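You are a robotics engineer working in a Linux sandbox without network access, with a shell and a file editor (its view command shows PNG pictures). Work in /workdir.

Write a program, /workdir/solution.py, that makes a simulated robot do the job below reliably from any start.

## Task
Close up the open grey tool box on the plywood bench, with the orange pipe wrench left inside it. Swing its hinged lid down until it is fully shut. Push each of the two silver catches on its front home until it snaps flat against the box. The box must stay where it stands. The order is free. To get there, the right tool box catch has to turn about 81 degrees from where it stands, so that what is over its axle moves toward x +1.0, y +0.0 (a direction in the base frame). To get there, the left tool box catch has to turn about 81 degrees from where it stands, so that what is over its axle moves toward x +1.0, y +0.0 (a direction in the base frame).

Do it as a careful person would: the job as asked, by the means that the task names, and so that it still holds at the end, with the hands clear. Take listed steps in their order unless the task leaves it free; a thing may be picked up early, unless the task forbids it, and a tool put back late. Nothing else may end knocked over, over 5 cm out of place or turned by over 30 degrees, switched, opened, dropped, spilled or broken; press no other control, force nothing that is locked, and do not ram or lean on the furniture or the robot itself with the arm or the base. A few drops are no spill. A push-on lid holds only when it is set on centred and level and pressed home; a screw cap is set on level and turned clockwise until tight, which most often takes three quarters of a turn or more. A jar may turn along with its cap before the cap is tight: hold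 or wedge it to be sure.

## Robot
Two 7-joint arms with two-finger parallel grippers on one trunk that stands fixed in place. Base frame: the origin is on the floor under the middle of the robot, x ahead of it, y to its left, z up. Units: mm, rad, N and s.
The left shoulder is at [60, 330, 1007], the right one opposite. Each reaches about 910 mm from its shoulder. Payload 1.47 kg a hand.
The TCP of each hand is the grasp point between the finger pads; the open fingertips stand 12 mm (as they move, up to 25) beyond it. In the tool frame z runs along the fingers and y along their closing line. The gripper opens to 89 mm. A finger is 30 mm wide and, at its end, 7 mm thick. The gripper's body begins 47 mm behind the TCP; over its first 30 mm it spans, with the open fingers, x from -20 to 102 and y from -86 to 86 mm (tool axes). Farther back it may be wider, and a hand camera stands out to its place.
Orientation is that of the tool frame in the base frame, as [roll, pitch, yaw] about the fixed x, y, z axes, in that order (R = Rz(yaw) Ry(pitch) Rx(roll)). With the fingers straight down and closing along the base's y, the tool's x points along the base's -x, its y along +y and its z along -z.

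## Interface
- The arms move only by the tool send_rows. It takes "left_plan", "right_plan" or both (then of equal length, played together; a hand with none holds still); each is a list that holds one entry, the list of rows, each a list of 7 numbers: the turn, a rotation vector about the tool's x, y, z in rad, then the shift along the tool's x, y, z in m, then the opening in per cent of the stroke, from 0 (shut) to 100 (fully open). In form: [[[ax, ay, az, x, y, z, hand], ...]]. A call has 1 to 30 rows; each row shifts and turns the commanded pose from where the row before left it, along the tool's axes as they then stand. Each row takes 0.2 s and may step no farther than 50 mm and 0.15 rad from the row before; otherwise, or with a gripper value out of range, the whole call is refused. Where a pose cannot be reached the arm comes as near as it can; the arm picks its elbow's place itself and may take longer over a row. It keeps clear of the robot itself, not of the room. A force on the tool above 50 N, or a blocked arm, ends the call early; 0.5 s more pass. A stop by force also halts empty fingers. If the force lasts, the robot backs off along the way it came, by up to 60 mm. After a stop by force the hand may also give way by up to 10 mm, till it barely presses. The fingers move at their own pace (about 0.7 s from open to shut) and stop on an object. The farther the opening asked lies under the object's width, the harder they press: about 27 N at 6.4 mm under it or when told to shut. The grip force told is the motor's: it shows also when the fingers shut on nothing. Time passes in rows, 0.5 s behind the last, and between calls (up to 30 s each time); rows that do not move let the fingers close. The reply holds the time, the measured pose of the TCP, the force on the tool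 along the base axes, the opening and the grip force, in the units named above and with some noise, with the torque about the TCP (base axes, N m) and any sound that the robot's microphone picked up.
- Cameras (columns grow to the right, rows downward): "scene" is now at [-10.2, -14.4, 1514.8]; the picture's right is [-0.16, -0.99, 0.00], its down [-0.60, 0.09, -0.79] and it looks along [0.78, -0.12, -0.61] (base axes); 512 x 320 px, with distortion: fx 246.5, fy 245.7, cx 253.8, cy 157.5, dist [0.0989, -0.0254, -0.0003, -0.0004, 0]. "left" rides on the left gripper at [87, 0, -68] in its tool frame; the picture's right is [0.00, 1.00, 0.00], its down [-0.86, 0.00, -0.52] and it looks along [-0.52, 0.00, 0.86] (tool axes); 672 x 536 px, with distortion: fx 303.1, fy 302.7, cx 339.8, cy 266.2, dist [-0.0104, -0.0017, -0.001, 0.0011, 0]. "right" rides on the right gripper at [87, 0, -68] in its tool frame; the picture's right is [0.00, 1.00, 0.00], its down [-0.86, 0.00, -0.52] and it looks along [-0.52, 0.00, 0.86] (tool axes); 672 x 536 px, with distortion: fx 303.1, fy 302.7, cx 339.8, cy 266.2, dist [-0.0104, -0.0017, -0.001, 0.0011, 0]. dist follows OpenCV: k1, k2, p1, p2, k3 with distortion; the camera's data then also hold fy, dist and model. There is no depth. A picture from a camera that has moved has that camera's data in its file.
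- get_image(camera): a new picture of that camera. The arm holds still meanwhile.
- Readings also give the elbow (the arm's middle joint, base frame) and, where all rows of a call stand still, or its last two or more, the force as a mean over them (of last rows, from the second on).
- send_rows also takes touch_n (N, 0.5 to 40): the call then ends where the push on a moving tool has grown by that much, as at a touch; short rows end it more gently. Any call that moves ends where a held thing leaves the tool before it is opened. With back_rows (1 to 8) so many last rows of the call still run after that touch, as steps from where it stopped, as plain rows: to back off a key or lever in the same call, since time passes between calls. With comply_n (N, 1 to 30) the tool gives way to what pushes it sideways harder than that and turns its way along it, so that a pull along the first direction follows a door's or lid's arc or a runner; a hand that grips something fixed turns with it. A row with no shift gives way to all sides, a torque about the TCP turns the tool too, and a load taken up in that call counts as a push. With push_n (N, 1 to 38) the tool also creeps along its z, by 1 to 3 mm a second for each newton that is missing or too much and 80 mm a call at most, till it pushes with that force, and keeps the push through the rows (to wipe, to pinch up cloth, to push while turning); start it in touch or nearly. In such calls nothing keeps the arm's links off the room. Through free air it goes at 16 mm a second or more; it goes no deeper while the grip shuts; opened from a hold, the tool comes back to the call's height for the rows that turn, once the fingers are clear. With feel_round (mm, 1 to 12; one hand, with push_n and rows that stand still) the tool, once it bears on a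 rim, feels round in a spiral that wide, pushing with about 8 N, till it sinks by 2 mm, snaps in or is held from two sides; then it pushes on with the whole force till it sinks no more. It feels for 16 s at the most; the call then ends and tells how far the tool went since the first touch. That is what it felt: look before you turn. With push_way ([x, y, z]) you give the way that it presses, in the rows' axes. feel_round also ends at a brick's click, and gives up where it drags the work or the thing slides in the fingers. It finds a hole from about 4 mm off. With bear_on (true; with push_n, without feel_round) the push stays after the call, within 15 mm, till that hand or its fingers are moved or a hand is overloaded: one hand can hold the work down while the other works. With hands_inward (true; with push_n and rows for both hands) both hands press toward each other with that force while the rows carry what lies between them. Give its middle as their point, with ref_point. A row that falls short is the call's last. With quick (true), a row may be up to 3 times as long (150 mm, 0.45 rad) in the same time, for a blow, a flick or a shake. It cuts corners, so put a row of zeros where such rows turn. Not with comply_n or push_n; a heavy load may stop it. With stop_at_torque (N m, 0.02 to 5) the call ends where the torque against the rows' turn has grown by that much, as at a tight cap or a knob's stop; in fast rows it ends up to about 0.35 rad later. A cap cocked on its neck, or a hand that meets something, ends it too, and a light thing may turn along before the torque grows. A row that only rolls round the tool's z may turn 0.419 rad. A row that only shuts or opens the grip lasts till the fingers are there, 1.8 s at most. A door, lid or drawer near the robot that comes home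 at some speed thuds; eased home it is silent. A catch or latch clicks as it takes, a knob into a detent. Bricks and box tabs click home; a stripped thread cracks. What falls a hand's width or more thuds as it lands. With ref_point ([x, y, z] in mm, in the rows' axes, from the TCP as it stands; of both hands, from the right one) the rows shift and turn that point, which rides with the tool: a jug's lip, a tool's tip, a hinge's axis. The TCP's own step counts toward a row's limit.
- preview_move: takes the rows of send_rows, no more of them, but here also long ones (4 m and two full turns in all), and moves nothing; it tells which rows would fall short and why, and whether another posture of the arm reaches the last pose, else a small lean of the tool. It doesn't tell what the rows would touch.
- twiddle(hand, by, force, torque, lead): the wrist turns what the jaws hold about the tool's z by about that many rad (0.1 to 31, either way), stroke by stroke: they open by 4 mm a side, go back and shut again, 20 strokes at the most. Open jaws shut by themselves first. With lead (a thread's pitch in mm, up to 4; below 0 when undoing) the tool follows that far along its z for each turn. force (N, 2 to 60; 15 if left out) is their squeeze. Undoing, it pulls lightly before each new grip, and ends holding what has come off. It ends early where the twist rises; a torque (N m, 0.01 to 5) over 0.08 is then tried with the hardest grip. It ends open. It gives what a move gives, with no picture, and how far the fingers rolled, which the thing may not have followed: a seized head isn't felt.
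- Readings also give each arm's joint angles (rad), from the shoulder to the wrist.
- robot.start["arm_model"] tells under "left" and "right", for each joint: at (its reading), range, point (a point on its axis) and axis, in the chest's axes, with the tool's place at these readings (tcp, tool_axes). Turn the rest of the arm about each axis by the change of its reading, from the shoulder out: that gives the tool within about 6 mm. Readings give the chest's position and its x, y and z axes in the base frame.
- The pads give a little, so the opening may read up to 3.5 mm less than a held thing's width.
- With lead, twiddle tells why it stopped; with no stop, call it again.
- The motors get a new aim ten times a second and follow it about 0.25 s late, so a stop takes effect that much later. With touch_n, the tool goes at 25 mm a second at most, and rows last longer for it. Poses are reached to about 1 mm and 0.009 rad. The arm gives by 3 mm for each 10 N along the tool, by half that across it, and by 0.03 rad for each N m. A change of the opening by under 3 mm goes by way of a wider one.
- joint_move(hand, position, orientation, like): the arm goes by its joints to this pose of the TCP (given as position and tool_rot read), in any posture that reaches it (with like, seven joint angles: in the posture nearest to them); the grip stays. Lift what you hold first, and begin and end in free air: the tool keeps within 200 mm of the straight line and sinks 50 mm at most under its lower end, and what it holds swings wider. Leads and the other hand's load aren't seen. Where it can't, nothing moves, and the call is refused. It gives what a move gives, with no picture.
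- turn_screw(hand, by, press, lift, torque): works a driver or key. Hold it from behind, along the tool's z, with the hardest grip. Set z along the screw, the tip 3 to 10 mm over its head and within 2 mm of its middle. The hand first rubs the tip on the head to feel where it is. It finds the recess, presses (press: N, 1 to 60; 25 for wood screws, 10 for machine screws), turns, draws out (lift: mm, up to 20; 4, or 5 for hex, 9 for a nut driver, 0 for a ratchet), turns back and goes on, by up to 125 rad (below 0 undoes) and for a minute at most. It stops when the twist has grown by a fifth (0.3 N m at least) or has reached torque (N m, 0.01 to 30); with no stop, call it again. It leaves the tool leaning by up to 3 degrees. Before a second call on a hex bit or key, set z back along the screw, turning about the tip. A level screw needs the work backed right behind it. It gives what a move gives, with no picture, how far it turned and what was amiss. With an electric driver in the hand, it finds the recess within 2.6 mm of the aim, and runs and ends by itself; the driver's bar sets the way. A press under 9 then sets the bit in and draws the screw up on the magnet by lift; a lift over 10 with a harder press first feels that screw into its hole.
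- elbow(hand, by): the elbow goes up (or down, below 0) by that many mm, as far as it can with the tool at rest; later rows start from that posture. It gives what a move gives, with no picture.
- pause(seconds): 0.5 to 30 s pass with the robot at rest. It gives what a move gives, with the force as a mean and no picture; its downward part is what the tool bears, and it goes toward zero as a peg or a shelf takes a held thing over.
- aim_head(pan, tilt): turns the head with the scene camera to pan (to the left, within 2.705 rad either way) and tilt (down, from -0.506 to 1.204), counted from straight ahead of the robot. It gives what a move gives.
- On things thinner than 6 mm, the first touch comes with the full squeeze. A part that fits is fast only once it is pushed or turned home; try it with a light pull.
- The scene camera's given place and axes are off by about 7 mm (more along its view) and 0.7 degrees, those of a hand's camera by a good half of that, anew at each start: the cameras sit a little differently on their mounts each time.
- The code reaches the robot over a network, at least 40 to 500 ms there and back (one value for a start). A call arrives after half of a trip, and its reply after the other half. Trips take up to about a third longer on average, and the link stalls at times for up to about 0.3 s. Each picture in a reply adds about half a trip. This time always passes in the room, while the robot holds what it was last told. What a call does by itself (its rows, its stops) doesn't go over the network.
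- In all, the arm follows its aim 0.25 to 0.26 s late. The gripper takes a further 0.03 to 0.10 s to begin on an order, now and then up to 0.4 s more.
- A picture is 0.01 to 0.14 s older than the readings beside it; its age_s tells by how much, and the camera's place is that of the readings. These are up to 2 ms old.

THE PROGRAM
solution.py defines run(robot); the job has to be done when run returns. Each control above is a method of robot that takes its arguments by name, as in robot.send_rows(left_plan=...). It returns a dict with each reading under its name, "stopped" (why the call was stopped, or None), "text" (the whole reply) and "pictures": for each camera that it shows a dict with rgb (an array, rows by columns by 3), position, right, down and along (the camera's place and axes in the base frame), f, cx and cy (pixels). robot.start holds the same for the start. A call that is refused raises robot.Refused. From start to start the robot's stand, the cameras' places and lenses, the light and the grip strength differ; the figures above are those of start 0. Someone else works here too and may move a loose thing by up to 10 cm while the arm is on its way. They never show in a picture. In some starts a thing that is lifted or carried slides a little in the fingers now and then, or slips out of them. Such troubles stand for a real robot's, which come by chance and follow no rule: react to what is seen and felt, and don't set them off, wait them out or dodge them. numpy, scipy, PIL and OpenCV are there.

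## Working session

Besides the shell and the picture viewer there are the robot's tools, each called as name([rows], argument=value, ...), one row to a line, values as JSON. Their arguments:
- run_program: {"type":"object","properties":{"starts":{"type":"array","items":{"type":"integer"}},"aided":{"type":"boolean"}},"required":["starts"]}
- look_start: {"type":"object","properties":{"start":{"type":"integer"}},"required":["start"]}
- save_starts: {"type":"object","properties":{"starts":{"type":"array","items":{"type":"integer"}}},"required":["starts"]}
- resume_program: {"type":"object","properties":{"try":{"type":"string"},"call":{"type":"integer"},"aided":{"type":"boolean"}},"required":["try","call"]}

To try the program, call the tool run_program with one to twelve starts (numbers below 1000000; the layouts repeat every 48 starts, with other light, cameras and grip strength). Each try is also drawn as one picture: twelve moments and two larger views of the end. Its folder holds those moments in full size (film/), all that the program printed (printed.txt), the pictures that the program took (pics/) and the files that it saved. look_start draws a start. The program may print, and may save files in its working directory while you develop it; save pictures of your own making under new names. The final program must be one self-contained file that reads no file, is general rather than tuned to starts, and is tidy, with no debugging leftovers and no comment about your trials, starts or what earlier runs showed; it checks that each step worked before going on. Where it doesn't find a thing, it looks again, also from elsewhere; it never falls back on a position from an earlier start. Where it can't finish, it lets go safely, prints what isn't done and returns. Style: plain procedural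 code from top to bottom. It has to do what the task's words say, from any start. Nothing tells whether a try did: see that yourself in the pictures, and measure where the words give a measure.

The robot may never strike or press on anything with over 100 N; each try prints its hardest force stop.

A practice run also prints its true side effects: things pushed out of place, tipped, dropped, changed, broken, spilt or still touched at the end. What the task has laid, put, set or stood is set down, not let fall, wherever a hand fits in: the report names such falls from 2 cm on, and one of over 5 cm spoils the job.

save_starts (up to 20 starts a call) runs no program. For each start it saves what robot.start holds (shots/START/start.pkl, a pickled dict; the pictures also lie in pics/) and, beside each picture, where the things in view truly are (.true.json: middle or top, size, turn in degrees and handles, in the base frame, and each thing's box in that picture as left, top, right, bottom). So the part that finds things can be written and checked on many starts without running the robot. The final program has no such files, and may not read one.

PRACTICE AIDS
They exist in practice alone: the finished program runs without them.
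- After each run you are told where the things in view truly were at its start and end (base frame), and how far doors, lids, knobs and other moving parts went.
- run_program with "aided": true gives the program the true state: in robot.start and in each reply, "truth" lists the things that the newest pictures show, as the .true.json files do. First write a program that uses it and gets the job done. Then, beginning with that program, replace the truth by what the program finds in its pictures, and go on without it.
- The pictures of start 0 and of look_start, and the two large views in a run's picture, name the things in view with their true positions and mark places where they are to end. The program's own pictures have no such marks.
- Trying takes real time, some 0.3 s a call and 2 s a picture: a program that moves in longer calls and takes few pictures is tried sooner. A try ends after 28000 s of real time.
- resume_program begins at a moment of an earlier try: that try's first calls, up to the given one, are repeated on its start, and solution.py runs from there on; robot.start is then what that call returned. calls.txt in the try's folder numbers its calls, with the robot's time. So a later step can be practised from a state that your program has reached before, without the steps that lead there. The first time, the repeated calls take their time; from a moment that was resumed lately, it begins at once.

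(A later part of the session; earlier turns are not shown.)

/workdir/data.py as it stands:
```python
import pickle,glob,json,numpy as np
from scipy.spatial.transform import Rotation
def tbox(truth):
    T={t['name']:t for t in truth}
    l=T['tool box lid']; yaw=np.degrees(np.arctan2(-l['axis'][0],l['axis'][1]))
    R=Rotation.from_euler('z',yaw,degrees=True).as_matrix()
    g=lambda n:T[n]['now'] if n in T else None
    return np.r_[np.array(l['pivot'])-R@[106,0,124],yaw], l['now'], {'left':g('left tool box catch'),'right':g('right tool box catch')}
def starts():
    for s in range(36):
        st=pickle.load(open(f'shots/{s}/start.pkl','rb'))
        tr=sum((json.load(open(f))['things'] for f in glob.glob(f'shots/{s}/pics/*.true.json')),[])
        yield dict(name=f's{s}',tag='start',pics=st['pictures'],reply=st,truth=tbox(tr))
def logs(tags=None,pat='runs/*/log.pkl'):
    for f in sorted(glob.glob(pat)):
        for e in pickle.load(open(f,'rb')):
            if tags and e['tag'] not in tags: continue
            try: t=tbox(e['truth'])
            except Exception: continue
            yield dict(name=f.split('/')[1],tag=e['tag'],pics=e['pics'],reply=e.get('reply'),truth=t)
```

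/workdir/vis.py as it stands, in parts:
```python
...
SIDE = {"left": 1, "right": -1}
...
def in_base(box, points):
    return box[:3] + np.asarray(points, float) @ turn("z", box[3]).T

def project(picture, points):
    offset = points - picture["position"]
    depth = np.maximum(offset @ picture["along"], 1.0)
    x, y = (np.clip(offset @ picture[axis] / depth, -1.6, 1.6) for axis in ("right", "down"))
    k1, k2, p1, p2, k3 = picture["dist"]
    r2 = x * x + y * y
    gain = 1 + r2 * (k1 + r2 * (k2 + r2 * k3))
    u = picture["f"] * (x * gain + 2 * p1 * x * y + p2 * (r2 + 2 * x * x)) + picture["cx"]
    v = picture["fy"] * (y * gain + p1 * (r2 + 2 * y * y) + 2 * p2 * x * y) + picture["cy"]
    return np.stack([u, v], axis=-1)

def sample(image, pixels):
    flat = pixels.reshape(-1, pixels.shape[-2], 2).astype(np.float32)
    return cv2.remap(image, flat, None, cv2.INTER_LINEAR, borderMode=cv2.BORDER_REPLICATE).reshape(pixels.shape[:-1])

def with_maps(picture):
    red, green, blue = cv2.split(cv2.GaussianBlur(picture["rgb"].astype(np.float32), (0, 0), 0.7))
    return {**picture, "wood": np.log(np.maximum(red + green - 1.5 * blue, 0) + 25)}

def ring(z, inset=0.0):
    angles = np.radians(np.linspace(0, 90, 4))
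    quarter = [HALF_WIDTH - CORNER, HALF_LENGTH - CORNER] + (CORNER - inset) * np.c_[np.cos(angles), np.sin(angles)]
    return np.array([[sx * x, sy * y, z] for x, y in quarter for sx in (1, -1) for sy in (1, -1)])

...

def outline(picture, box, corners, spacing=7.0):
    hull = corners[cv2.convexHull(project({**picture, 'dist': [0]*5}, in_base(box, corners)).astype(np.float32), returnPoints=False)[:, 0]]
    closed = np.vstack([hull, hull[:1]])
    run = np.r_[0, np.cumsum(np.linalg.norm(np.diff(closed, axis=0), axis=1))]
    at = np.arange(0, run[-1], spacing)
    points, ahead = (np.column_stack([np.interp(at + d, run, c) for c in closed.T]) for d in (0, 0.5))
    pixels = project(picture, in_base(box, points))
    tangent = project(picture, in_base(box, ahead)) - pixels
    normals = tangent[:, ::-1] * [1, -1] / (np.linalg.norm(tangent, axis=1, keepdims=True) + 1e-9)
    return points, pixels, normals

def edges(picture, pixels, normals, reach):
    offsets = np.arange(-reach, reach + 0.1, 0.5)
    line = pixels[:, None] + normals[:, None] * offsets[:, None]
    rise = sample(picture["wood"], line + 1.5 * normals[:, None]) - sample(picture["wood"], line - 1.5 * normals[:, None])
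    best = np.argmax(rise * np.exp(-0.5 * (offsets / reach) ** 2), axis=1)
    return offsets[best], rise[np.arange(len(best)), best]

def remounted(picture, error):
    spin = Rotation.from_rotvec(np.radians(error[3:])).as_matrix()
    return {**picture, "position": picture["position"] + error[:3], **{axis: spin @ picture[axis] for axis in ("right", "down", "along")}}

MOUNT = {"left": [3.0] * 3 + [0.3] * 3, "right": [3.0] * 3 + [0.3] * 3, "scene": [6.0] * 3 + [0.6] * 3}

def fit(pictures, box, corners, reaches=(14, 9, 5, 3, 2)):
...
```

View /workdir/m.png

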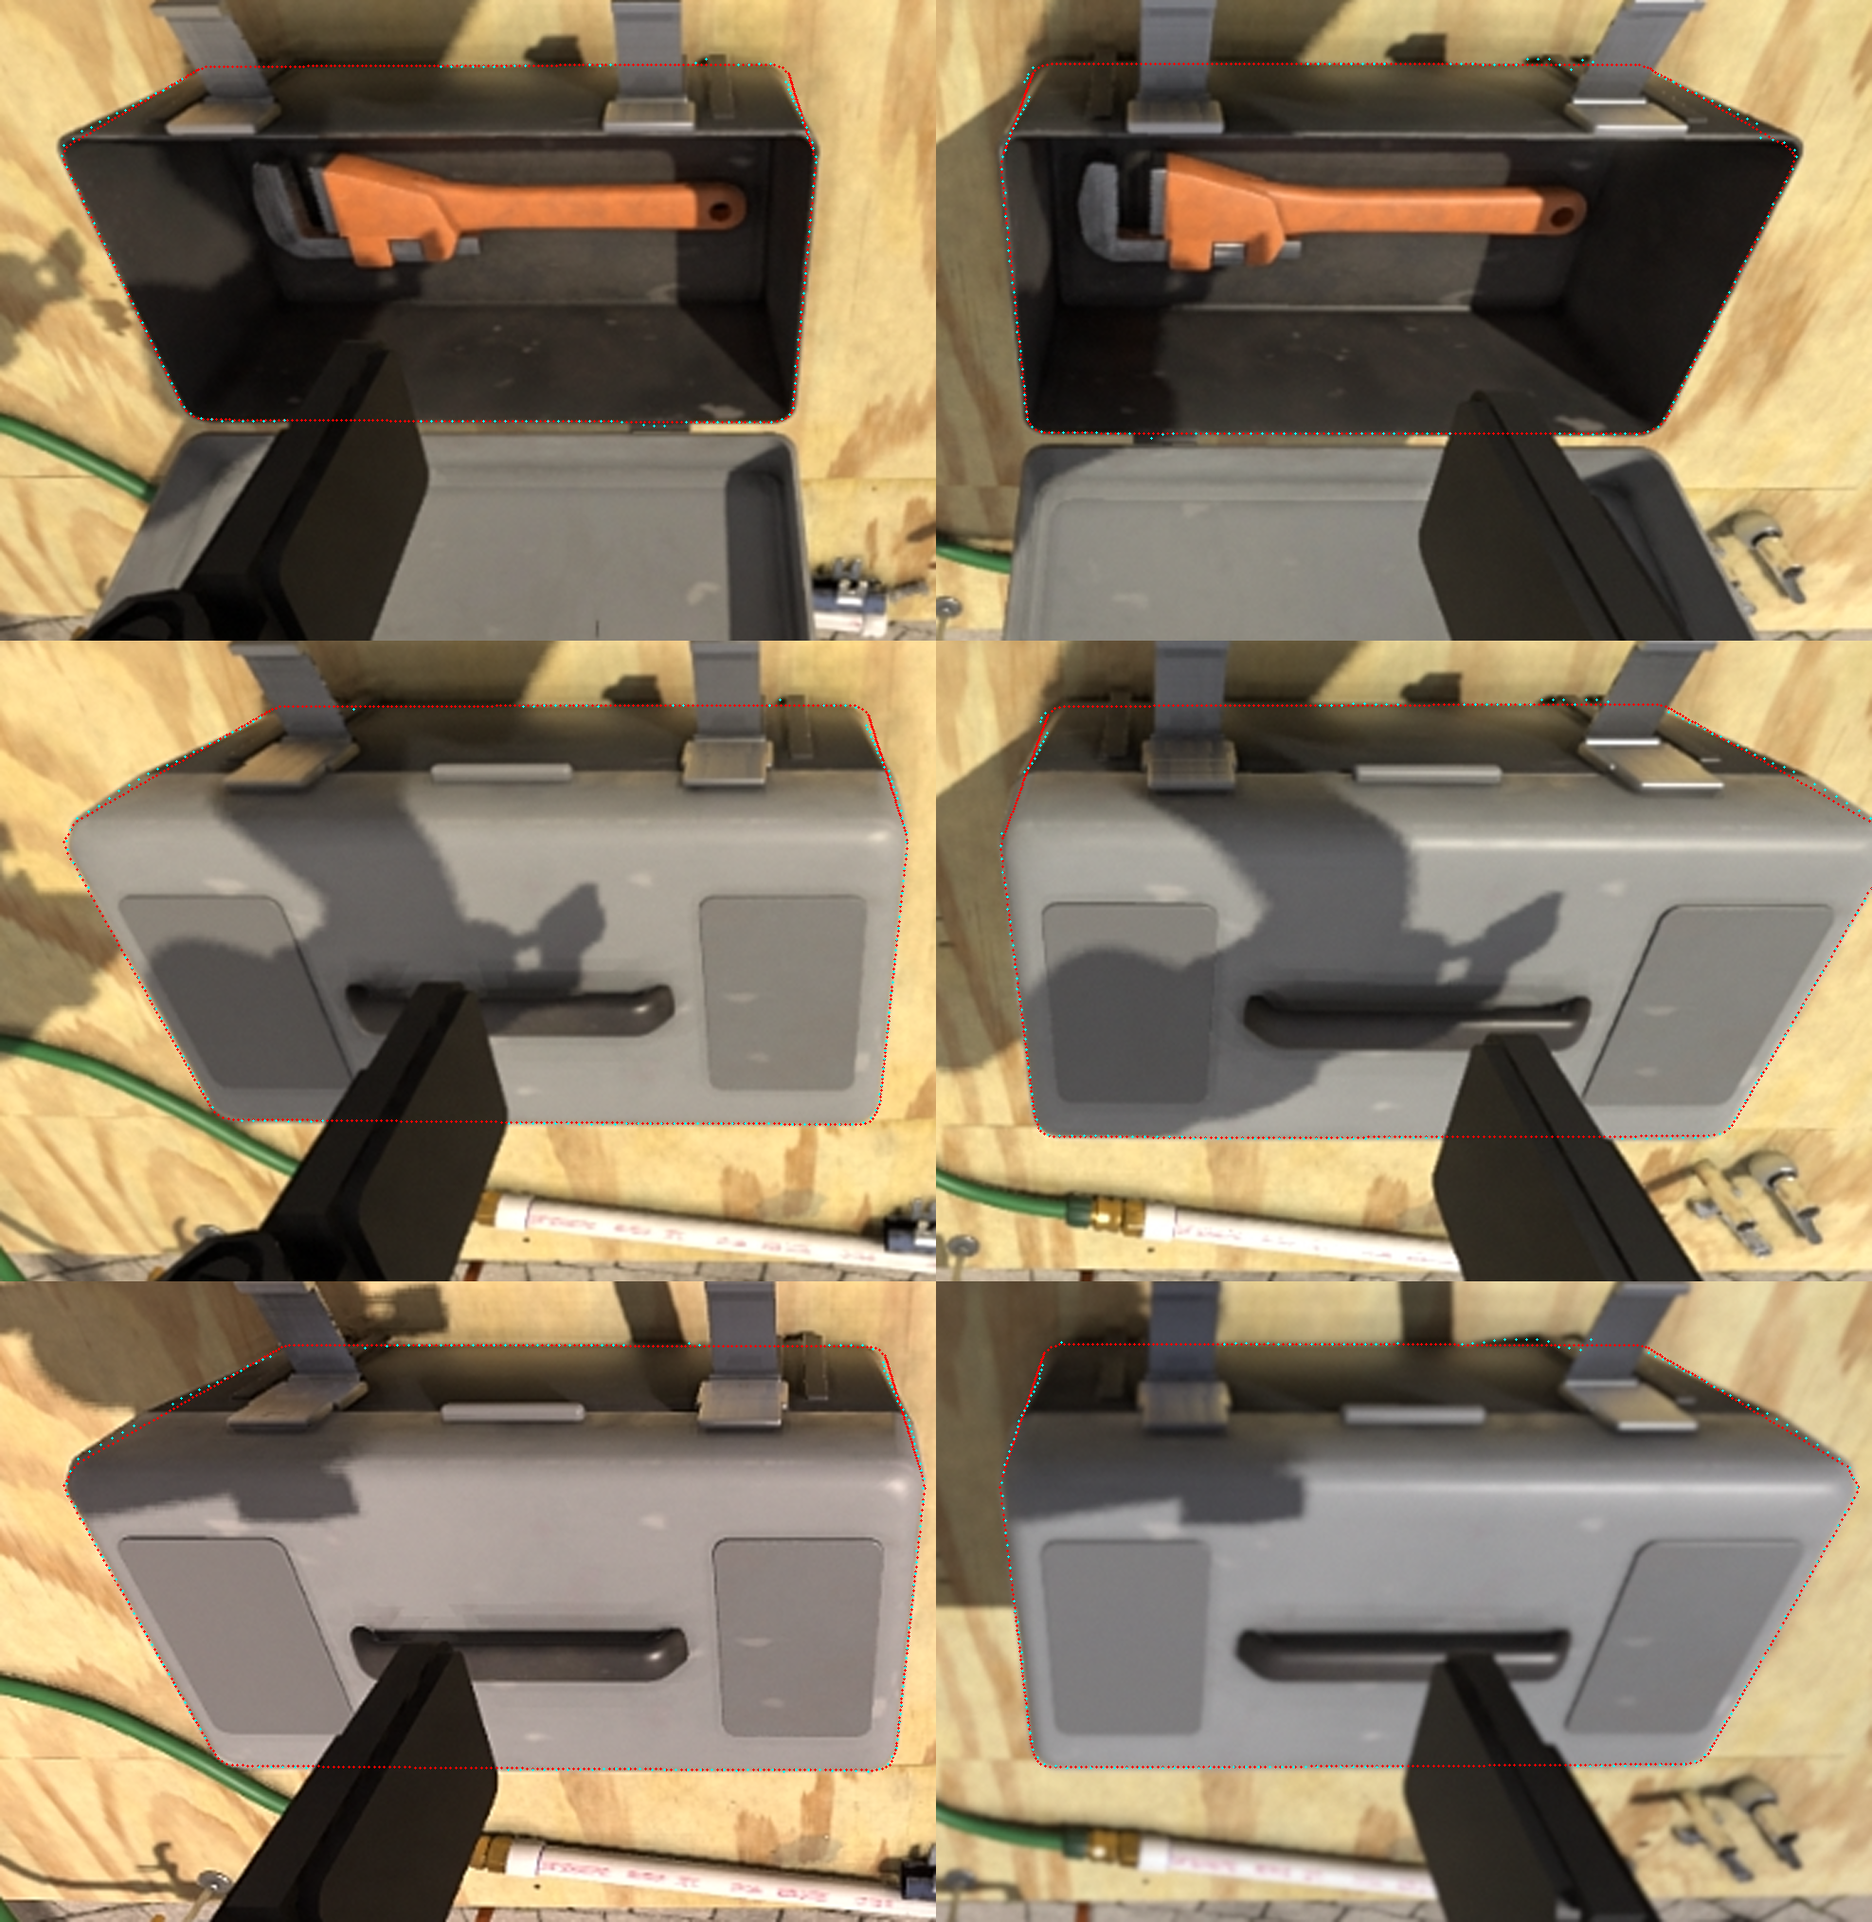

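```bash
cd /workdir && python - <<'EOF'
import re
s=open('vis.py').read()
s=s.replace('''"wood": np.log(np.maximum(red + green - 1.5 * blue, 0) + 25)}''','''"wood": np.maximum(red + green - 1.5 * blue, 0) + 25}''')
s=s.replace('''    rise = sample(picture["wood"], line + 1.5 * normals[:, None]) - sample(picture["wood"], line - 1.5 * normals[:, None])
    best = np.argmax(rise * np.exp(-0.5 * (offsets / reach) ** 2), axis=1)
    return offsets[best], rise[np.arange(len(best)), best]''','''    outer, inner = (sample(picture["wood"], line + d * normals[:, None]) for d in (1.2, -1.2))
    rise = np.log(outer / inner)
    best = np.argmax((rise if reach > 4 else outer - inner) * np.exp(-0.5 * (offsets / reach/1.5) ** 2), axis=1)
    return offsets[best], rise[np.arange(len(best)), best]''').replace('np.arange(-reach, reach + 0.1, 0.5)','np.arange(-reach, reach + 0.1, 0.25)')
open('vis.py','w').write(s)
EOF
cat > tv2.py <<'EOF'
from data import *
from vis import *
import vis
from scipy.sparse import lil_matrix
def rg(z,w,l,r,x0=0):
    a=np.radians(np.linspace(0,90,5)); q=[w-r,l-r]+r*np.c_[np.cos(a),np.sin(a)]
    return np.array([[sx*x+x0,sy*y,z] for x,y in q for sx in(1,-1) for sy in (1,-1)])
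D0=np.array([100,200,100,200,12, 100,200,176,12,12.,0,0])
def mdl(D,shut):
    fw,fl,rw,rl,r,tw,tl,top,e,tr,du,dv=D
    b=np.vstack([rg(0,fw,fl,r),rg(123,rw,rl,r)])
    if not shut: return b
    return np.vstack([b]+[rg(top-e*(1-np.sin(a)),tw-e*(1-np.cos(a)),tl-e*(1-np.cos(a)),max(tr-e*(1-np.cos(a)),.5)) for a in np.radians([0,30,60,90])])
items=[]
for e in list(starts())+list(logs(['open','shut','end'])):
    b,la,_=e['truth']; shut=la<50
    for c,p in e['pics'].items():
        if c=='scene': continue
        est,views,q,found=fit({c:with_maps(p)},b.copy(),mdl(D0,shut),(9,5,3,2.5))
        if q[0]>.5: items.append(dict(key=(e['name'],c),pic=p,box=b,shut=shut,seen=found[0][1]))
keys=sorted({i['key'] for i in items}); print(len(items),len(keys))
def dist(poly,pts):
    a=poly; b=np.roll(poly,-1,0); t=b-a; n=t[:,::-1]*[1,-1]/np.linalg.norm(t,axis=1,keepdims=True)
    return np.max(np.einsum('pkd,kd->pk',pts[:,None]-a[None],n),axis=1)
def undist(p,px):
    K=np.array([[p['f'],0,p['cx']],[0,p['fy'],p['cy']],[0,0,1]])
    return cv2.undistortPoints(px[:,None].astype(float),K,np.array(p['dist'],float),P=K)[:,0]
for i in items: i['und']=undist(i['pic'],i['seen'])
nD=len(D0)
def res(x):
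    D=x[:nD]; E=x[nD:].reshape(-1,6); M={s:mdl(D,s) for s in (0,1)}; out=[]
    for i in items:
        v=remounted(i['pic'],E[keys.index(i['key'])]*MOUNT['left']); v['dist']=[0]*5
        px=project(v,in_base(i['box'],M[int(i['shut'])]))+D[-2:]
        g=dist(px[cv2.convexHull(px.astype(np.float32),returnPoints=False)[:,0]],i['und'])
        out.append(np.sign(g)*.5*np.sqrt(np.log1p((g/.5)**2))/1.)
    return np.r_[np.concatenate(out),E.ravel(),(D-D0)/20]
x=np.r_[D0,np.zeros(6*len(keys))]
S=lil_matrix((len(res(x)),len(x)),dtype=int); o=0
for i in items:
    n=len(i['und']); k=nD+6*keys.index(i['key']); S[o:o+n,:nD]=1; S[o:o+n,k:k+6]=1; o+=n
for j in range(6*len(keys)): S[o+j,nD+j]=1
o+=6*len(keys)
for j in range(nD): S[o+j,j]=1
r=least_squares(res,x,jac_sparsity=S,max_nfev=40,x_scale='jac',verbose=1)
print(r.x[:nD].round(2)); E=r.x[nD:].reshape(-1,6)*MOUNT['left']; print(E.mean(0).round(2),E.std(0).round(2))
EOF
time python tv2.py
```

```text
113 88
`ftol` termination condition is satisfied.
Function evaluations 32, initial cost 5.7192e+03, final cost 1.4580e+03, first-order optimality 1.76e-02.
[ 96.88 192.81 102.43 198.78  12.69 102.15 198.56 184.38  20.13  16.78
  -0.63  -0.65]
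[-0.05 -0.16  0.33 -0.01 -0.04  0.01] [2.6  2.16 3.75 0.17 0.17 0.19]
real	1m17.791s
user	1m19.285s
sys	0m1.248s
```

```bash
cd /workdir && python - <<'EOF'
s=open('vis.py').read()
a=s.index('def ring('); b=s.index('def outline(')
s=s[:a]+'''def ring(z, half_width, half_length, radius):
    angles = np.radians(np.linspace(0, 90, 5))
    quarter = [half_width - radius, half_length - radius] + radius * np.c_[np.cos(angles), np.sin(angles)]
    return np.array([[sx * x, sy * y, z] for x, y in quarter for sx in (1, -1) for sy in (1, -1)])

BODY = np.vstack([ring(0, 97, 193, 13), ring(123, 102.4, 198.8, 13)])
LID = np.vstack([ring(124, 102.2, 198.6, 13), ring(164, 102.2, 198.6, 17), ring(174, 99.5, 196, 14), ring(181.5, 92, 188.5, 7)])

'''+s[b:]
s=s.replace('return np.stack([u, v], axis=-1)','return np.stack([u, v], axis=-1) - 0.5')
s=s.replace('MOUNT = {"left": [3.0] * 3 + [0.3] * 3, "right": [3.0] * 3 + [0.3] * 3','MOUNT = {"left": [3.0] * 3 + [0.25] * 3, "right": [3.0] * 3 + [0.25] * 3')
open('vis.py','w').write(s)
EOF
python tv1.py; cat > tv3.py <<'EOF'
from data import *
from vis import *
rng=np.random.default_rng(0)
for cams in (['left','right'],['left','right','scene']):
    E=[];Q=[]
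    for e in starts():
        b,la,_=e['truth']
        pics={c:with_maps(e['pics'][c]) for c in cams}
        est,views,q,found=fit(pics,b+rng.normal(0,[8,8,10,2]),BODY); E.append(est-b);Q.append(q)
    E=np.array(E); print(cams,E.mean(0).round(1),E.std(0).round(1),abs(E).max(0).round(1),np.min(Q,0).round(2),np.mean(Q,0).round(2))
EOF
python tv3.py
```

```text
007_start9 open [-4.8 -1.   0.5 -0.1] [0.64 0.65] 0.57
008_start9 open [-4.6 -1.   0.5 -0.1] [0.66 0.65] 0.52
008_start9 shut [-4.6  0.3  0.9  0.1] [0.52 0.67] 0.54
008_start9 end [-4.  -0.7  0.5  0.2] [0.69 0.66] 0.6
010_start2 open [-3.2 -2.1  1.8 -0. ] [0.76 0.69] 0.55
010_start2 shut [-3.3 -1.3  1.3 -0. ] [0.74 0.72] 0.55
010_start2 end [-3.4 -1.1  1.3 -0.1] [0.8  0.78] 0.48
011_start100 open [ 2.   3.2 -0.3  0.1] [0.62 0.62] 0.6
011_start100 shut [ 1.3  2.5 -0.3  0.1] [0.65 0.56] 0.56
011_start100 end [ 1.7  2.  -0.2  0.1] [0.65 0.6 ] 0.61
011_start101 open [-3.7 -1.  -0.2 -0.1] [0.73 0.64] 0.53
011_start101 shut [-3.9 -1.4  0.2  0. ] [0.7  0.64] 0.44
011_start101 end [-3.7 -0.9  0.2 -0.1] [0.75 0.71] 0.49
011_start102 open [ 2.7 -1.3  2.6 -0. ] [0.63 0.61] 0.58
011_start102 shut [ 2.6 -1.3  3.   0. ] [0.65 0.65] 0.57
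011_start102 end [-0.9 -0.9  6.4  0. ] [0.5  0.67] 0.6
011_start103 open [-4.3 -1.5  0.5  0.1] [0.7  0.67] 0.55
011_start103 shut [-4.7 -1.9  0.7  0.1] [0.69 0.68] 0.56
011_start103 end [-4.6 -2.   0.4  0.1] [0.75 0.73] 0.5
011_start104 open [ 1.5 -4.7  0.6 -0.2] [0.79 0.73] 0.47
011_start104 shut [ 0.9 -3.9  0.4 -0.2] [0.76 0.72] 0.48
011_start104 end [ 0.9 -4.2  0.7 -0.1] [0.75 0.73] 0.48
011_start105 open [-0.7 -1.5 -0.2 -0.2] [0.74 0.67] 0.5
011_start105 shut [-0.9 -1.1 -0.  -0.1] [0.69 0.64] 0.49
011_start105 end [-1.  -0.8 -0.2 -0.2] [0.76 0.7 ] 0.54
['left', 'right'] [-0.2  0.4 -1.3 -0.1] [2.9 2.6 3.5 0.2] [6.1 7.5 8.1 0.6] [0.65 0.48] [0.76 0.7 ]
['left', 'right', 'scene'] [-0.   0.3 -1.4 -0.1] [2.8 2.4 3.3 0.2] [5.9 6.4 7.8 0.5] [0.63 0.48 0.83] [0.76 0.7  0.91]
```

```bash
cd /workdir && cat > tv4.py <<'EOF'
from data import *
from vis import *
def tool(r,h): return np.array(r[h+'_position'],float),Rotation.from_euler('xyz',r[h+'_tool_rot']).as_matrix()
ims=[]
S=list(starts()); L=[e for e in logs(['open','shut']) if e['reply'] and 'left_position' in e['reply']]
R=[e for e in logs(['ready']) if e['name']=='010_start2']
for e,c in [(S[0],'left'),(S[15],'right'),(L[-1],'left'),(L[-3],'right'),(R[0],'left'),(R[0],'right')]:
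    p,Rm=tool(e['reply'],c); pic=e['pics'][c]; op=e['reply'][c+'_opening']
    print(e['name'],c,op,((pic['position']-p)@Rm).round(1),(pic['along']@Rm).round(3),pic['f'],pic['age_s'])
    im=cv2.resize(pic['rgb'][276:536,60:620,::-1],None,fx=1.8,fy=1.8,interpolation=cv2.INTER_CUBIC)
    im=(255*(im/255.)**.6).astype(np.uint8)
    zt=12 if op>50 else 25
    for s in (1,-1):
        C=np.array([[x,s*(op/2+y),z] for x in(-15,15) for y in (0,7) for z in (zt,zt-45)])
        px=(project(pic,p+C@Rm.T)-[60,276]+.5)*1.8
        for i in range(8):
            for j in range(i):
                if bin(i^j).count('1')==1: cv2.line(im,tuple(px[i].astype(int)),tuple(px[j].astype(int)),(0,0,255),1)
    ims.append(im)
cv2.imwrite('m.png',np.vstack([np.hstack(ims[i:i+2]) for i in (0,2,4)]))
EOF
python tv4.py
```

```text
s0 left 88.7 [ 86.6   0.5 -67.6] [-0.517  0.     0.856] 303.1 0.045
s15 right 88.7 [ 86.5  -1.1 -66.9] [-0.518 -0.     0.856] 303.1 0.038
011_start105 left 88.7 [ 87.2  -0.6 -68. ] [-0.517  0.003  0.856] 303.1 0.072
011_start104 right 89.0 [ 85.6   0.2 -67. ] [-0.516 -0.001  0.856] 303.1 0.033
010_start2 left 0.1 [ 86.6  -0.3 -68.7] [-0.517 -0.001  0.856] 303.1 0.021
010_start2 right 0.0 [ 85.4  -0.1 -68.6] [-0.516  0.002  0.856] 303.1 0.047
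```

View /workdir/m.png

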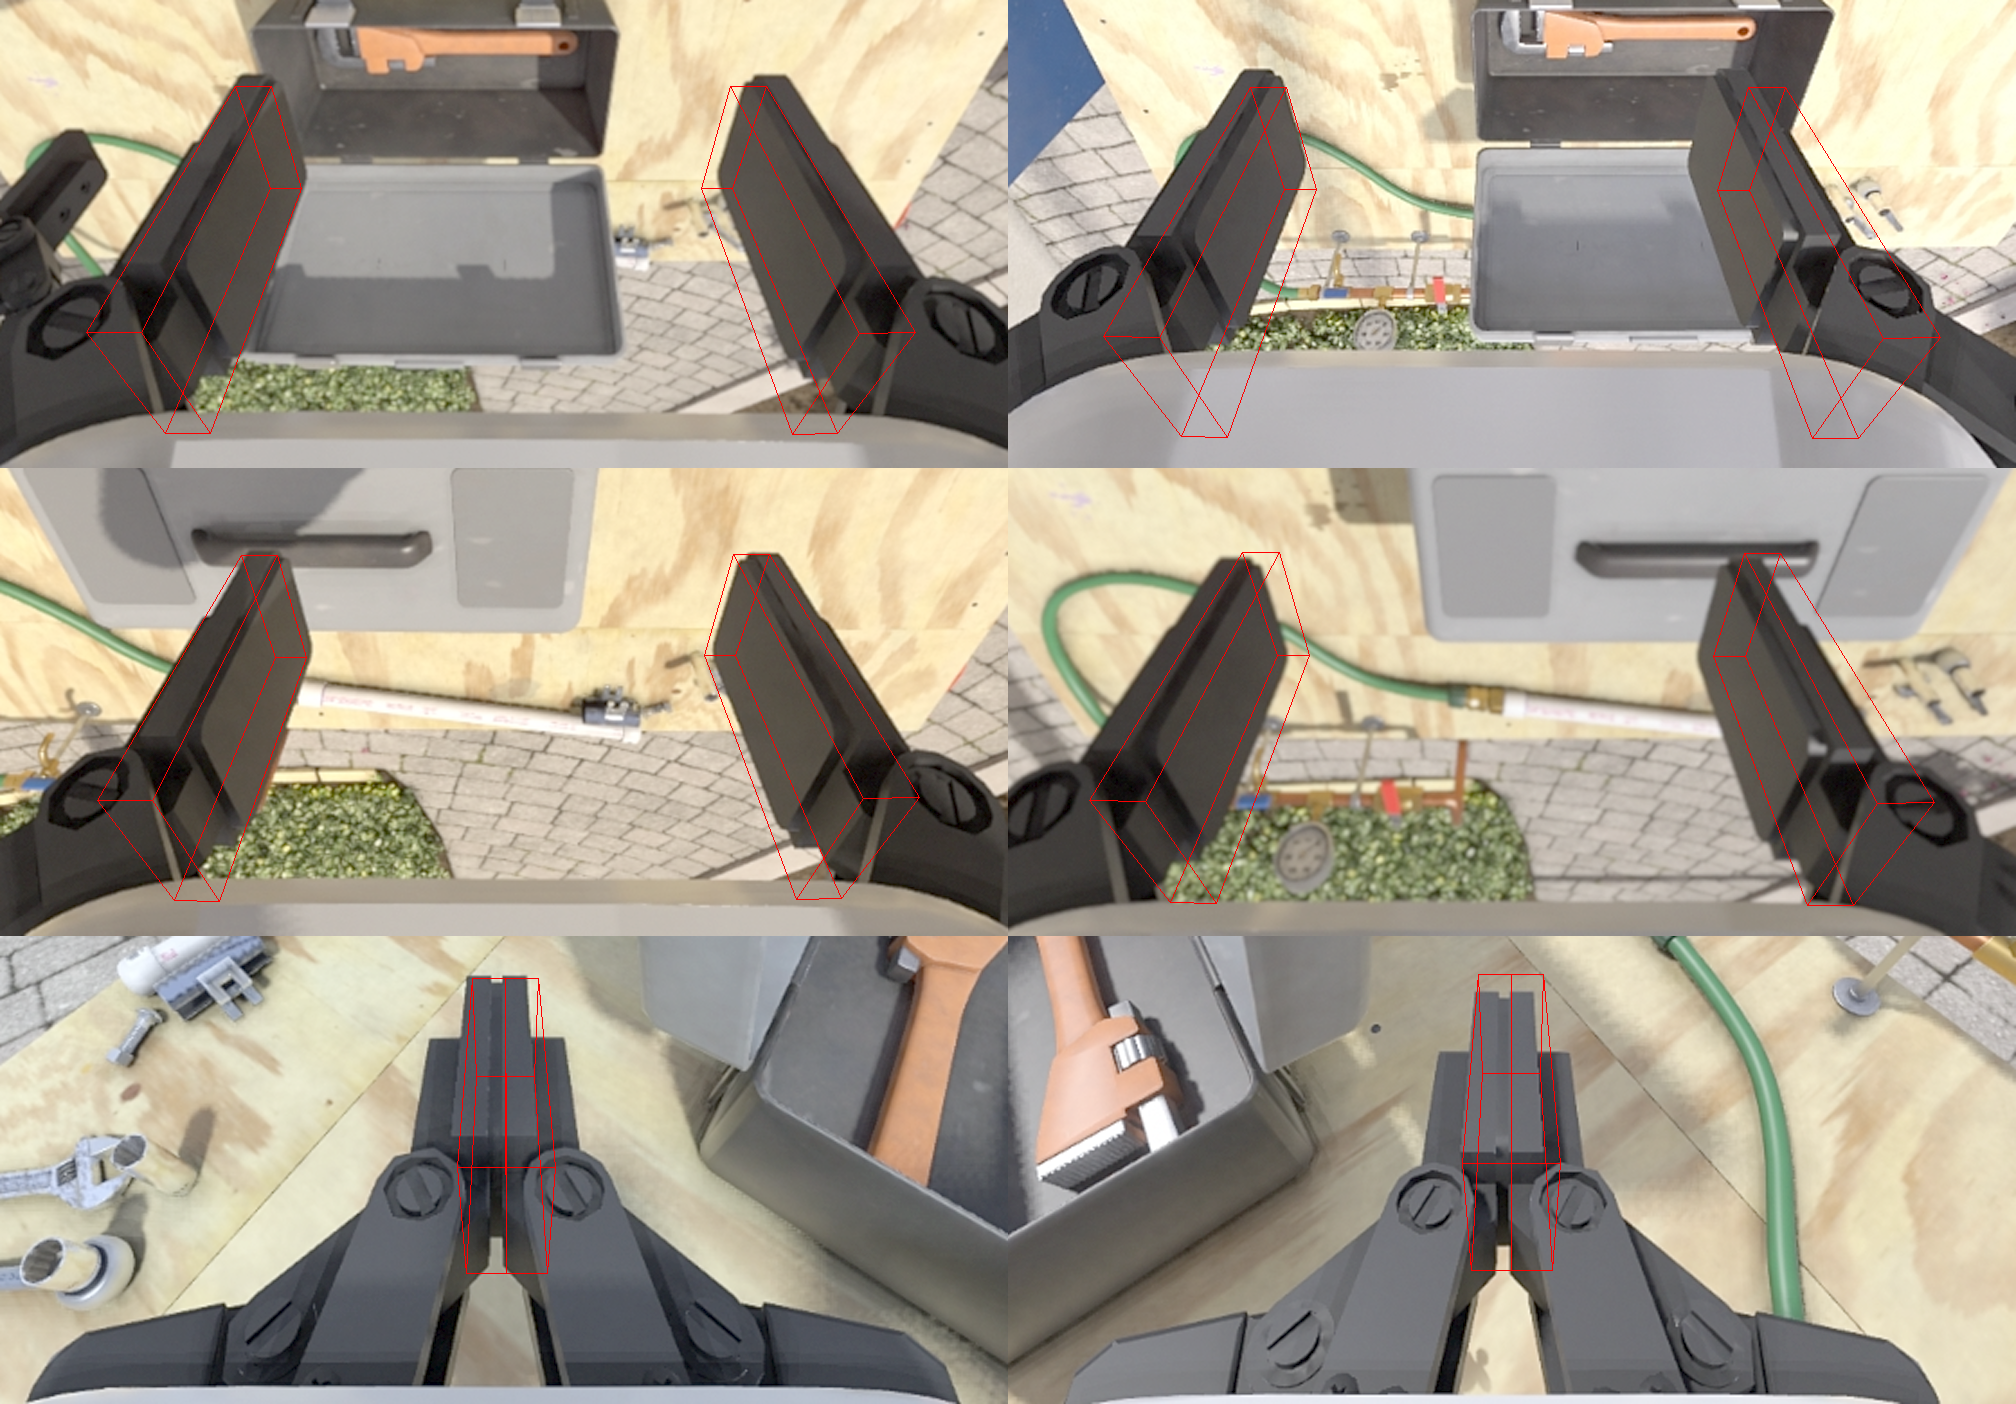

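```bash
cd /workdir && cat > tv5.py <<'EOF'
from data import *
from vis import *
import time
from scipy.optimize import minimize
def tool(r,h): return np.array(r[h+'_position'],float),Rotation.from_euler('xyz',r[h+'_tool_rot']).as_matrix()
def finger(D,s):
    w,y0,y1,zt,ch=D
    return np.array([[x*(w-c),s*y,z] for x in (1,-1) for y in (y0,y1) for c,z in ((ch,zt),(0,zt-ch),(0,-4))]+[[-w,s*y0,-22]])
def fingers(pic,T,D):
    P=[];N=[]
    for s in (1,-1):
        pts,px,n=outline(pic,np.zeros(4),T[0]+finger(D,s)@T[1].T,1.5); P.append(pts);N.append(n)
    return np.vstack(P),np.vstack(N)
def score(pic,P,N,shifts):
    px=project(pic,P-shifts[:,None])
    return np.tanh(np.log(sample(pic['lum'],px+1.5*N)/sample(pic['lum'],px-1.5*N))/.7).mean(1)
def grid(r,st): return np.stack(np.meshgrid(*[np.arange(-r,r+.01,st)]*3),-1).reshape(-1,3)
def calib(pic,T,D):
    P,N=fingers(pic,T,D); best=np.zeros(3)
    for r,st in ((12,1),(1,.25)):
        g=best+grid(r,st); sc=score(pic,P,N,g); best=g[sc.argmax()]
    return best,sc.max()
def prep(p):
    p=with_maps(p); p['lum']=cv2.GaussianBlur(p['rgb'].astype(np.float32).mean(2),(0,0),.8)+30; return p
if __name__=='__main__':
    S=list(starts())+[e for e in logs(['open','shut']) if e['reply'] and 'left_position' in e['reply']]
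    D=np.array([15,44.4,51,12,1.5]); items=[(prep(e['pics'][c]),tool(e['reply'],c)) for e in S for c in SIDE]
    for it in range(3):
        t=time.time(); out=[calib(p,T,D) for p,T in items]
        sh=np.array([o[0]@T[1] for o,(p,T) in zip(out,items)]); q=np.array([o[1] for o in out])
        print(D.round(2),'shift',sh.mean(0).round(2),sh.std(0).round(2),abs(sh).max(0).round(1),'q',q.min().round(2),q.mean().round(3),(time.time()-t)/len(items))
        g=grid(.6,.3); mean=sh.mean(0)
        def f(D2):
            return -np.mean([score(p,*fingers(p,T,D2),o[0]+g).max() for (p,T),o in list(zip(items,out))[::3]])
        if it<2: D=minimize(f,D,method='Nelder-Mead',options=dict(maxfev=120,initial_simplex=np.vstack([D,D+np.eye(5)*.7]))).x
    ims=[]
    for k in np.argsort(q)[[0,1,2,30,60,90]]:
        pic,T=items[k]; P,N=fingers(pic,T,D)
        im=cv2.resize(pic['rgb'][286:486,120:560,::-1],None,fx=2.2,fy=2.2,interpolation=cv2.INTER_CUBIC); im=(255*(im/255.)**.6).astype(np.uint8)
        for p in (project(pic,P-out[k][0])-[120,286]+.5)*2.2: cv2.circle(im,tuple(p.astype(int)),1,(0,0,255),-1)
        ims.append(im)
    cv2.imwrite('m.png',np.vstack([np.hstack(ims[i:i+2]) for i in (0,2,4)]))
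EOF
time python tv5.py
```

```text
[15.  44.4 51.  12.   1.5] shift [-1.31  0.4   1.68] [2.97 2.6  4.28] [ 8.7  7.8 11.2] q 0.35 0.457 0.599448364514571
[15.06 44.39 51.18 12.23  1.36] shift [-1.18  0.4   1.94] [2.99 2.6  4.28] [ 8.7  7.8 11.5] q 0.35 0.467 0.5947313904762268
[15.05 44.4  51.18 12.24  1.35] shift [-1.17  0.4   1.94] [2.99 2.6  4.27] [ 8.7  7.8 11.5] q 0.35 0.467 0.705920024560048
real	4m9.867s
user	3m4.904s
sys	1m4.178s
```

View /workdir/m.png

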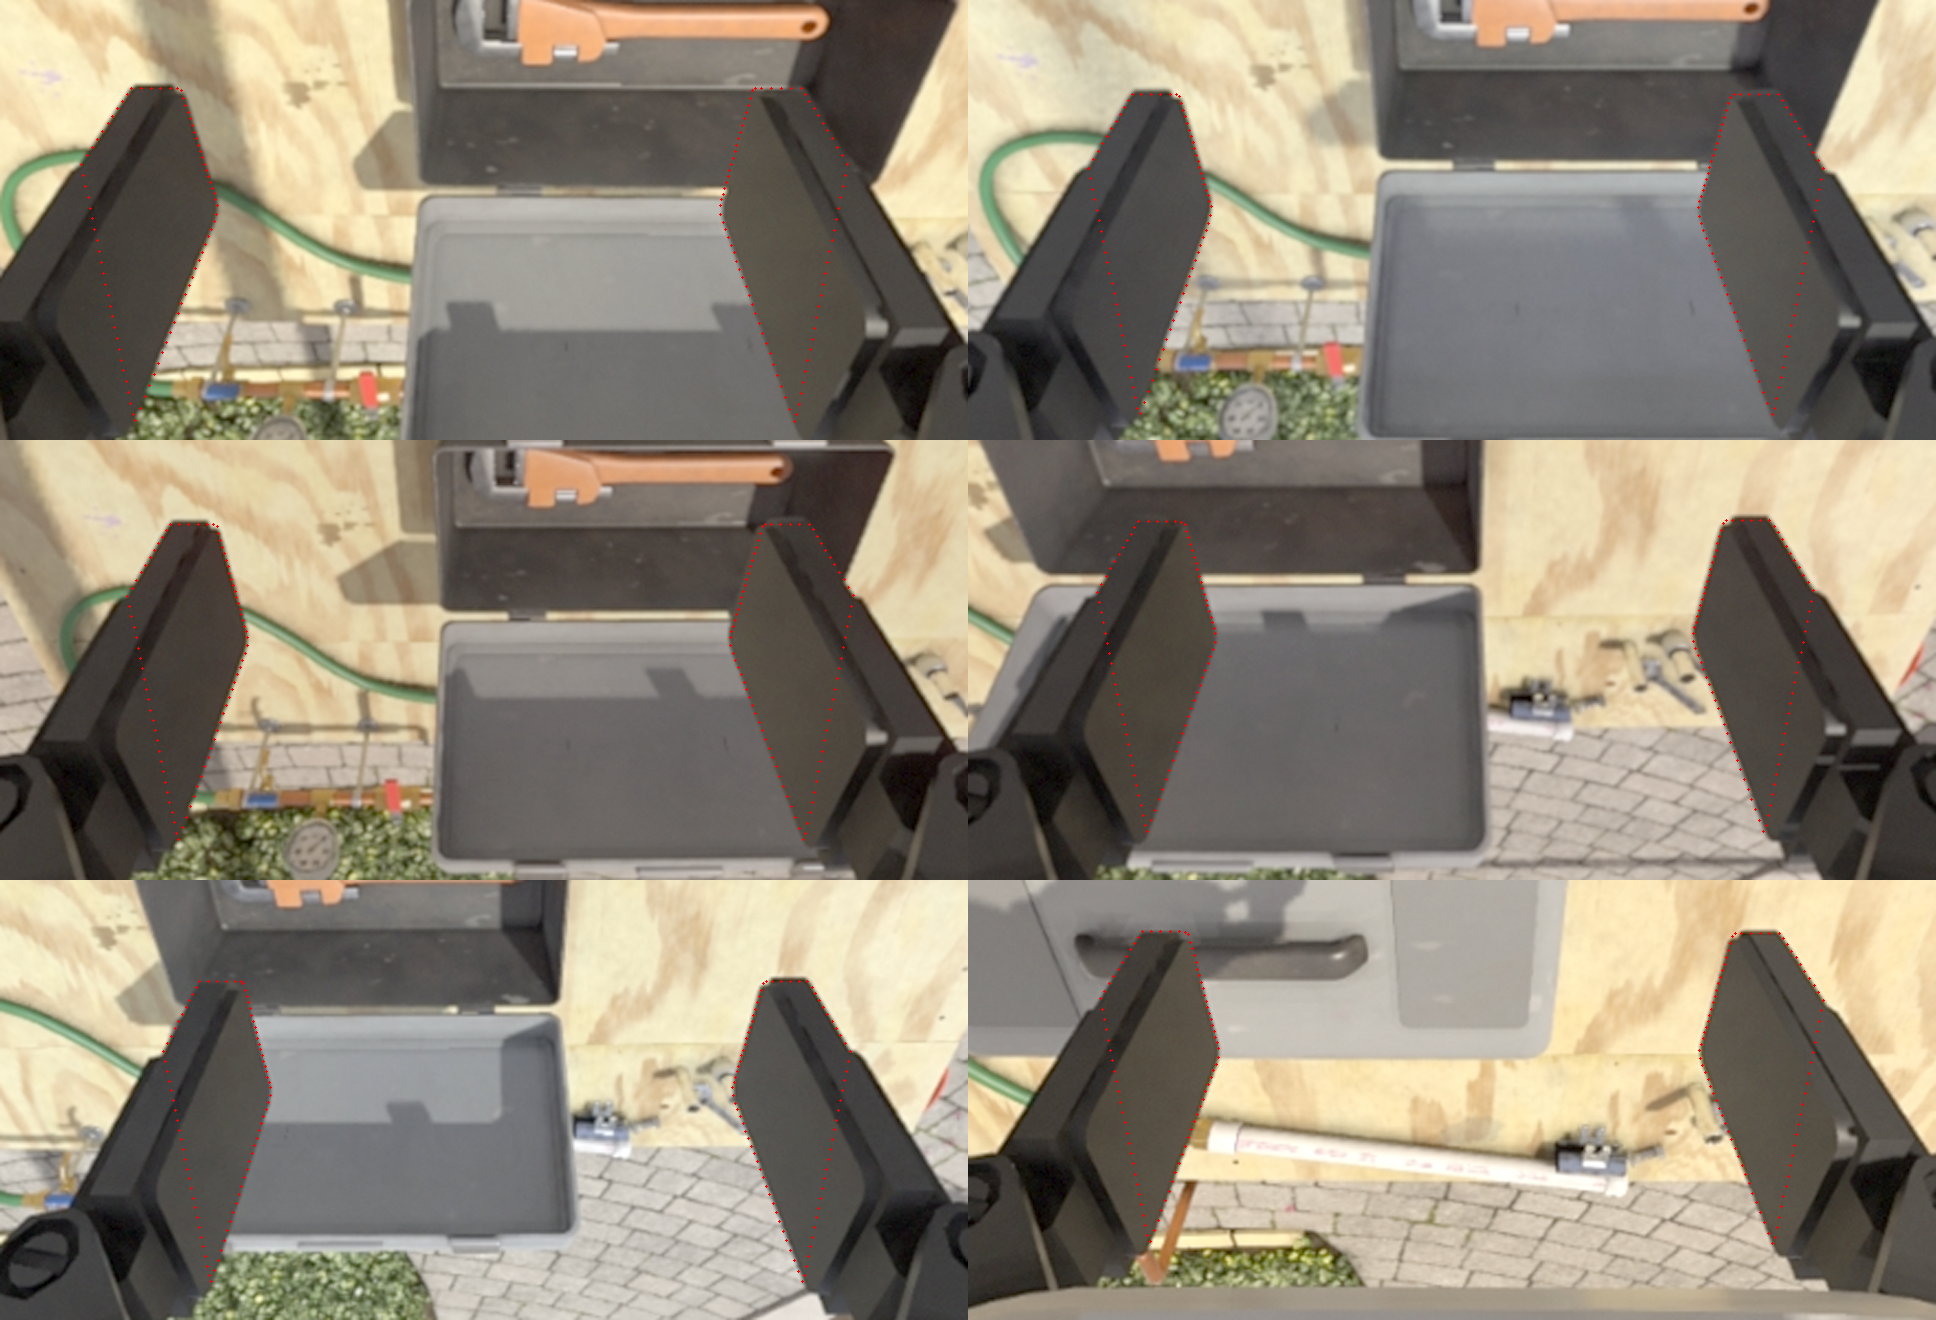

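```bash
cd /workdir && cat > tv6.py <<'EOF'
from tv5 import *
import vis
def calib2(pic,T,D):
    P,N=fingers(pic,T,D); best=np.zeros(3)
    for r,st in ((14,1.4),(2,.5),(.5,.25)):
        g=best+grid(r,st); sc=score(pic,P,N,g); best=g[sc.argmax()]
    return best,sc.max()
S=list(starts())+[e for e in logs(['open','shut','end']) if e['reply'] and 'left_position' in e['reply']]
D=np.array([15,44.4,51.2,12,1.4]); rng=np.random.default_rng(0)
vis.MOUNT['left']=vis.MOUNT['right']=[1.]*3+[.25]*3
E=[]
for e in S:
    b,la,_=e['truth']; pics={}; sh=[]
    for c in SIDE:
        p=prep(e['pics'][c]); s,q=calib2(p,tool(e['reply'],c),D); p['position']=p['position']+s; pics[c]=p; sh+=list(s)
    est,views,q,found=fit(pics,b+rng.normal(0,[8,8,10,2]),BODY if la>50 else np.vstack([BODY,LID])); E.append(est-b)
    if e['tag']!='start': print(e['name'],e['tag'],(est-b).round(1),np.round(sh,1),q.round(2))
E=np.array(E)
for X in (E[:36],E[36:]): print(X.mean(0).round(1),X.std(0).round(1),abs(X-X.mean(0)).max(0).round(1))
EOF
time python tv6.py
```

```text
008_start9 open [-0.7 -0.5 -1.9 -0.1] [ 3.3  2.2 -3.8  4.7 -0.5 -1. ] [0.66 0.65]
008_start9 shut [-0.6  0.9 -1.1  0.1] [ 3.7  1.9 -3.9  4.5 -0.2 -0.5] [0.52 0.66]
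008_start9 end [-0.1 -0.1 -2.   0.2] [ 3.5  1.7 -3.7  4.5 -0.5 -1.4] [0.69 0.66]
010_start2 open [ 0.3 -0.7 -0.6 -0. ] [ 6.   0.9 -3.7  1.2  2.3 -1.4] [0.76 0.69]
010_start2 shut [ 0.2 -0.  -2.1 -0. ] [ 6.3  0.9 -4.8  0.9  2.6 -2. ] [0.74 0.72]
010_start2 end [ 0.  -0.3 -2.  -0.1] [ 5.9  0.5 -4.7  1.2  2.1 -1.9] [0.8  0.78]
011_start100 open [ 1.2  2.2 -1.4  0. ] [-2.3 -2.5  1.7  0.3  0.3 -3.4] [0.62 0.62]
011_start100 shut [ 0.7  1.  -1.5  0.2] [-1.9 -2.8  1.2  0.3  0.  -3.3] [0.65 0.56]
011_start100 end [ 0.8  1.  -1.5  0. ] [-2.5 -2.5  1.4  0.5  0.3 -3.8] [0.64 0.6 ]
011_start101 open [-0.9 -0.2 -2.5 -0.1] [ 2.3  0.5 -1.6  3.3  1.4 -3. ] [0.73 0.65]
011_start101 shut [-0.9  0.2 -1.5 -0. ] [ 1.9  0.5 -0.9  3.7  2.3 -2. ] [0.69 0.64]
011_start101 end [-1.   0.2 -1.7 -0. ] [ 2.1  0.5 -1.1  3.1  2.1 -2.4] [0.76 0.71]
011_start102 open [ 1.1 -0.1 -1.7 -0.1] [-4.  -2.1  1.5  1.2  3.7 -9.8] [0.63 0.6 ]
011_start102 shut [ 1.6  0.1 -1.6 -0.1] [ -3.7  -2.    1.4   1.7   3.7 -10. ] [0.65 0.64]
011_start102 end [ 1.4  0.1 -1.4 -0.1] [-3.7 -2.3  1.4  1.7  3.7 -9.8] [0.65 0.67]
011_start103 open [ 1.3  0.5 -2.   0. ] [  4.   -1.6   5.    7.5   4.5 -10. ] [0.7  0.67]
011_start103 shut [ 1.2  0.3 -2.1  0. ] [ 4.2 -1.4  4.2  7.5  4.9 -9.6] [0.69 0.66]
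011_start103 end [ 0.5  0.5 -2.   0. ] [  3.1  -1.9   5.4   7.    5.1 -10. ] [0.75 0.71]
011_start104 open [ 2.9 -1.1 -0.9 -0.2] [ 2.8  2.6 -2.5  0.3  4.5 -0.9] [0.79 0.73]
011_start104 shut [ 2.3 -0.5 -1.2 -0.2] [ 2.8  2.6 -2.5  0.3  4.  -0.9] [0.76 0.71]
011_start104 end [ 2.5 -0.4 -1.3 -0.1] [ 3.1  2.6 -2.8  0.5  4.2 -1.4] [0.76 0.73]
011_start105 open [-0.3 -0.4 -2.4 -0.2] [ 0.4 -1.9  0.8  0.9  2.6 -5.6] [0.73 0.65]
011_start105 shut [ 0.   0.  -2.3 -0.2] [ 0.7 -1.4  0.5  1.4  2.3 -5.3] [0.7  0.63]
011_start105 end [-0.2  0.  -2.6 -0.3] [ 0.5 -2.3  0.5  0.9  2.8 -5.3] [0.76 0.7 ]
[ 0.8  0.6 -2.8 -0.1] [1.9 1.1 1.  0.2] [3.6 2.5 2.2 0.5]
[ 0.6  0.1 -1.7 -0. ] [1.1 0.7 0.5 0.1] [2.3 2.1 1.1 0.2]
real	1m9.443s
user	1m0.891s
sys	0m10.281s
```

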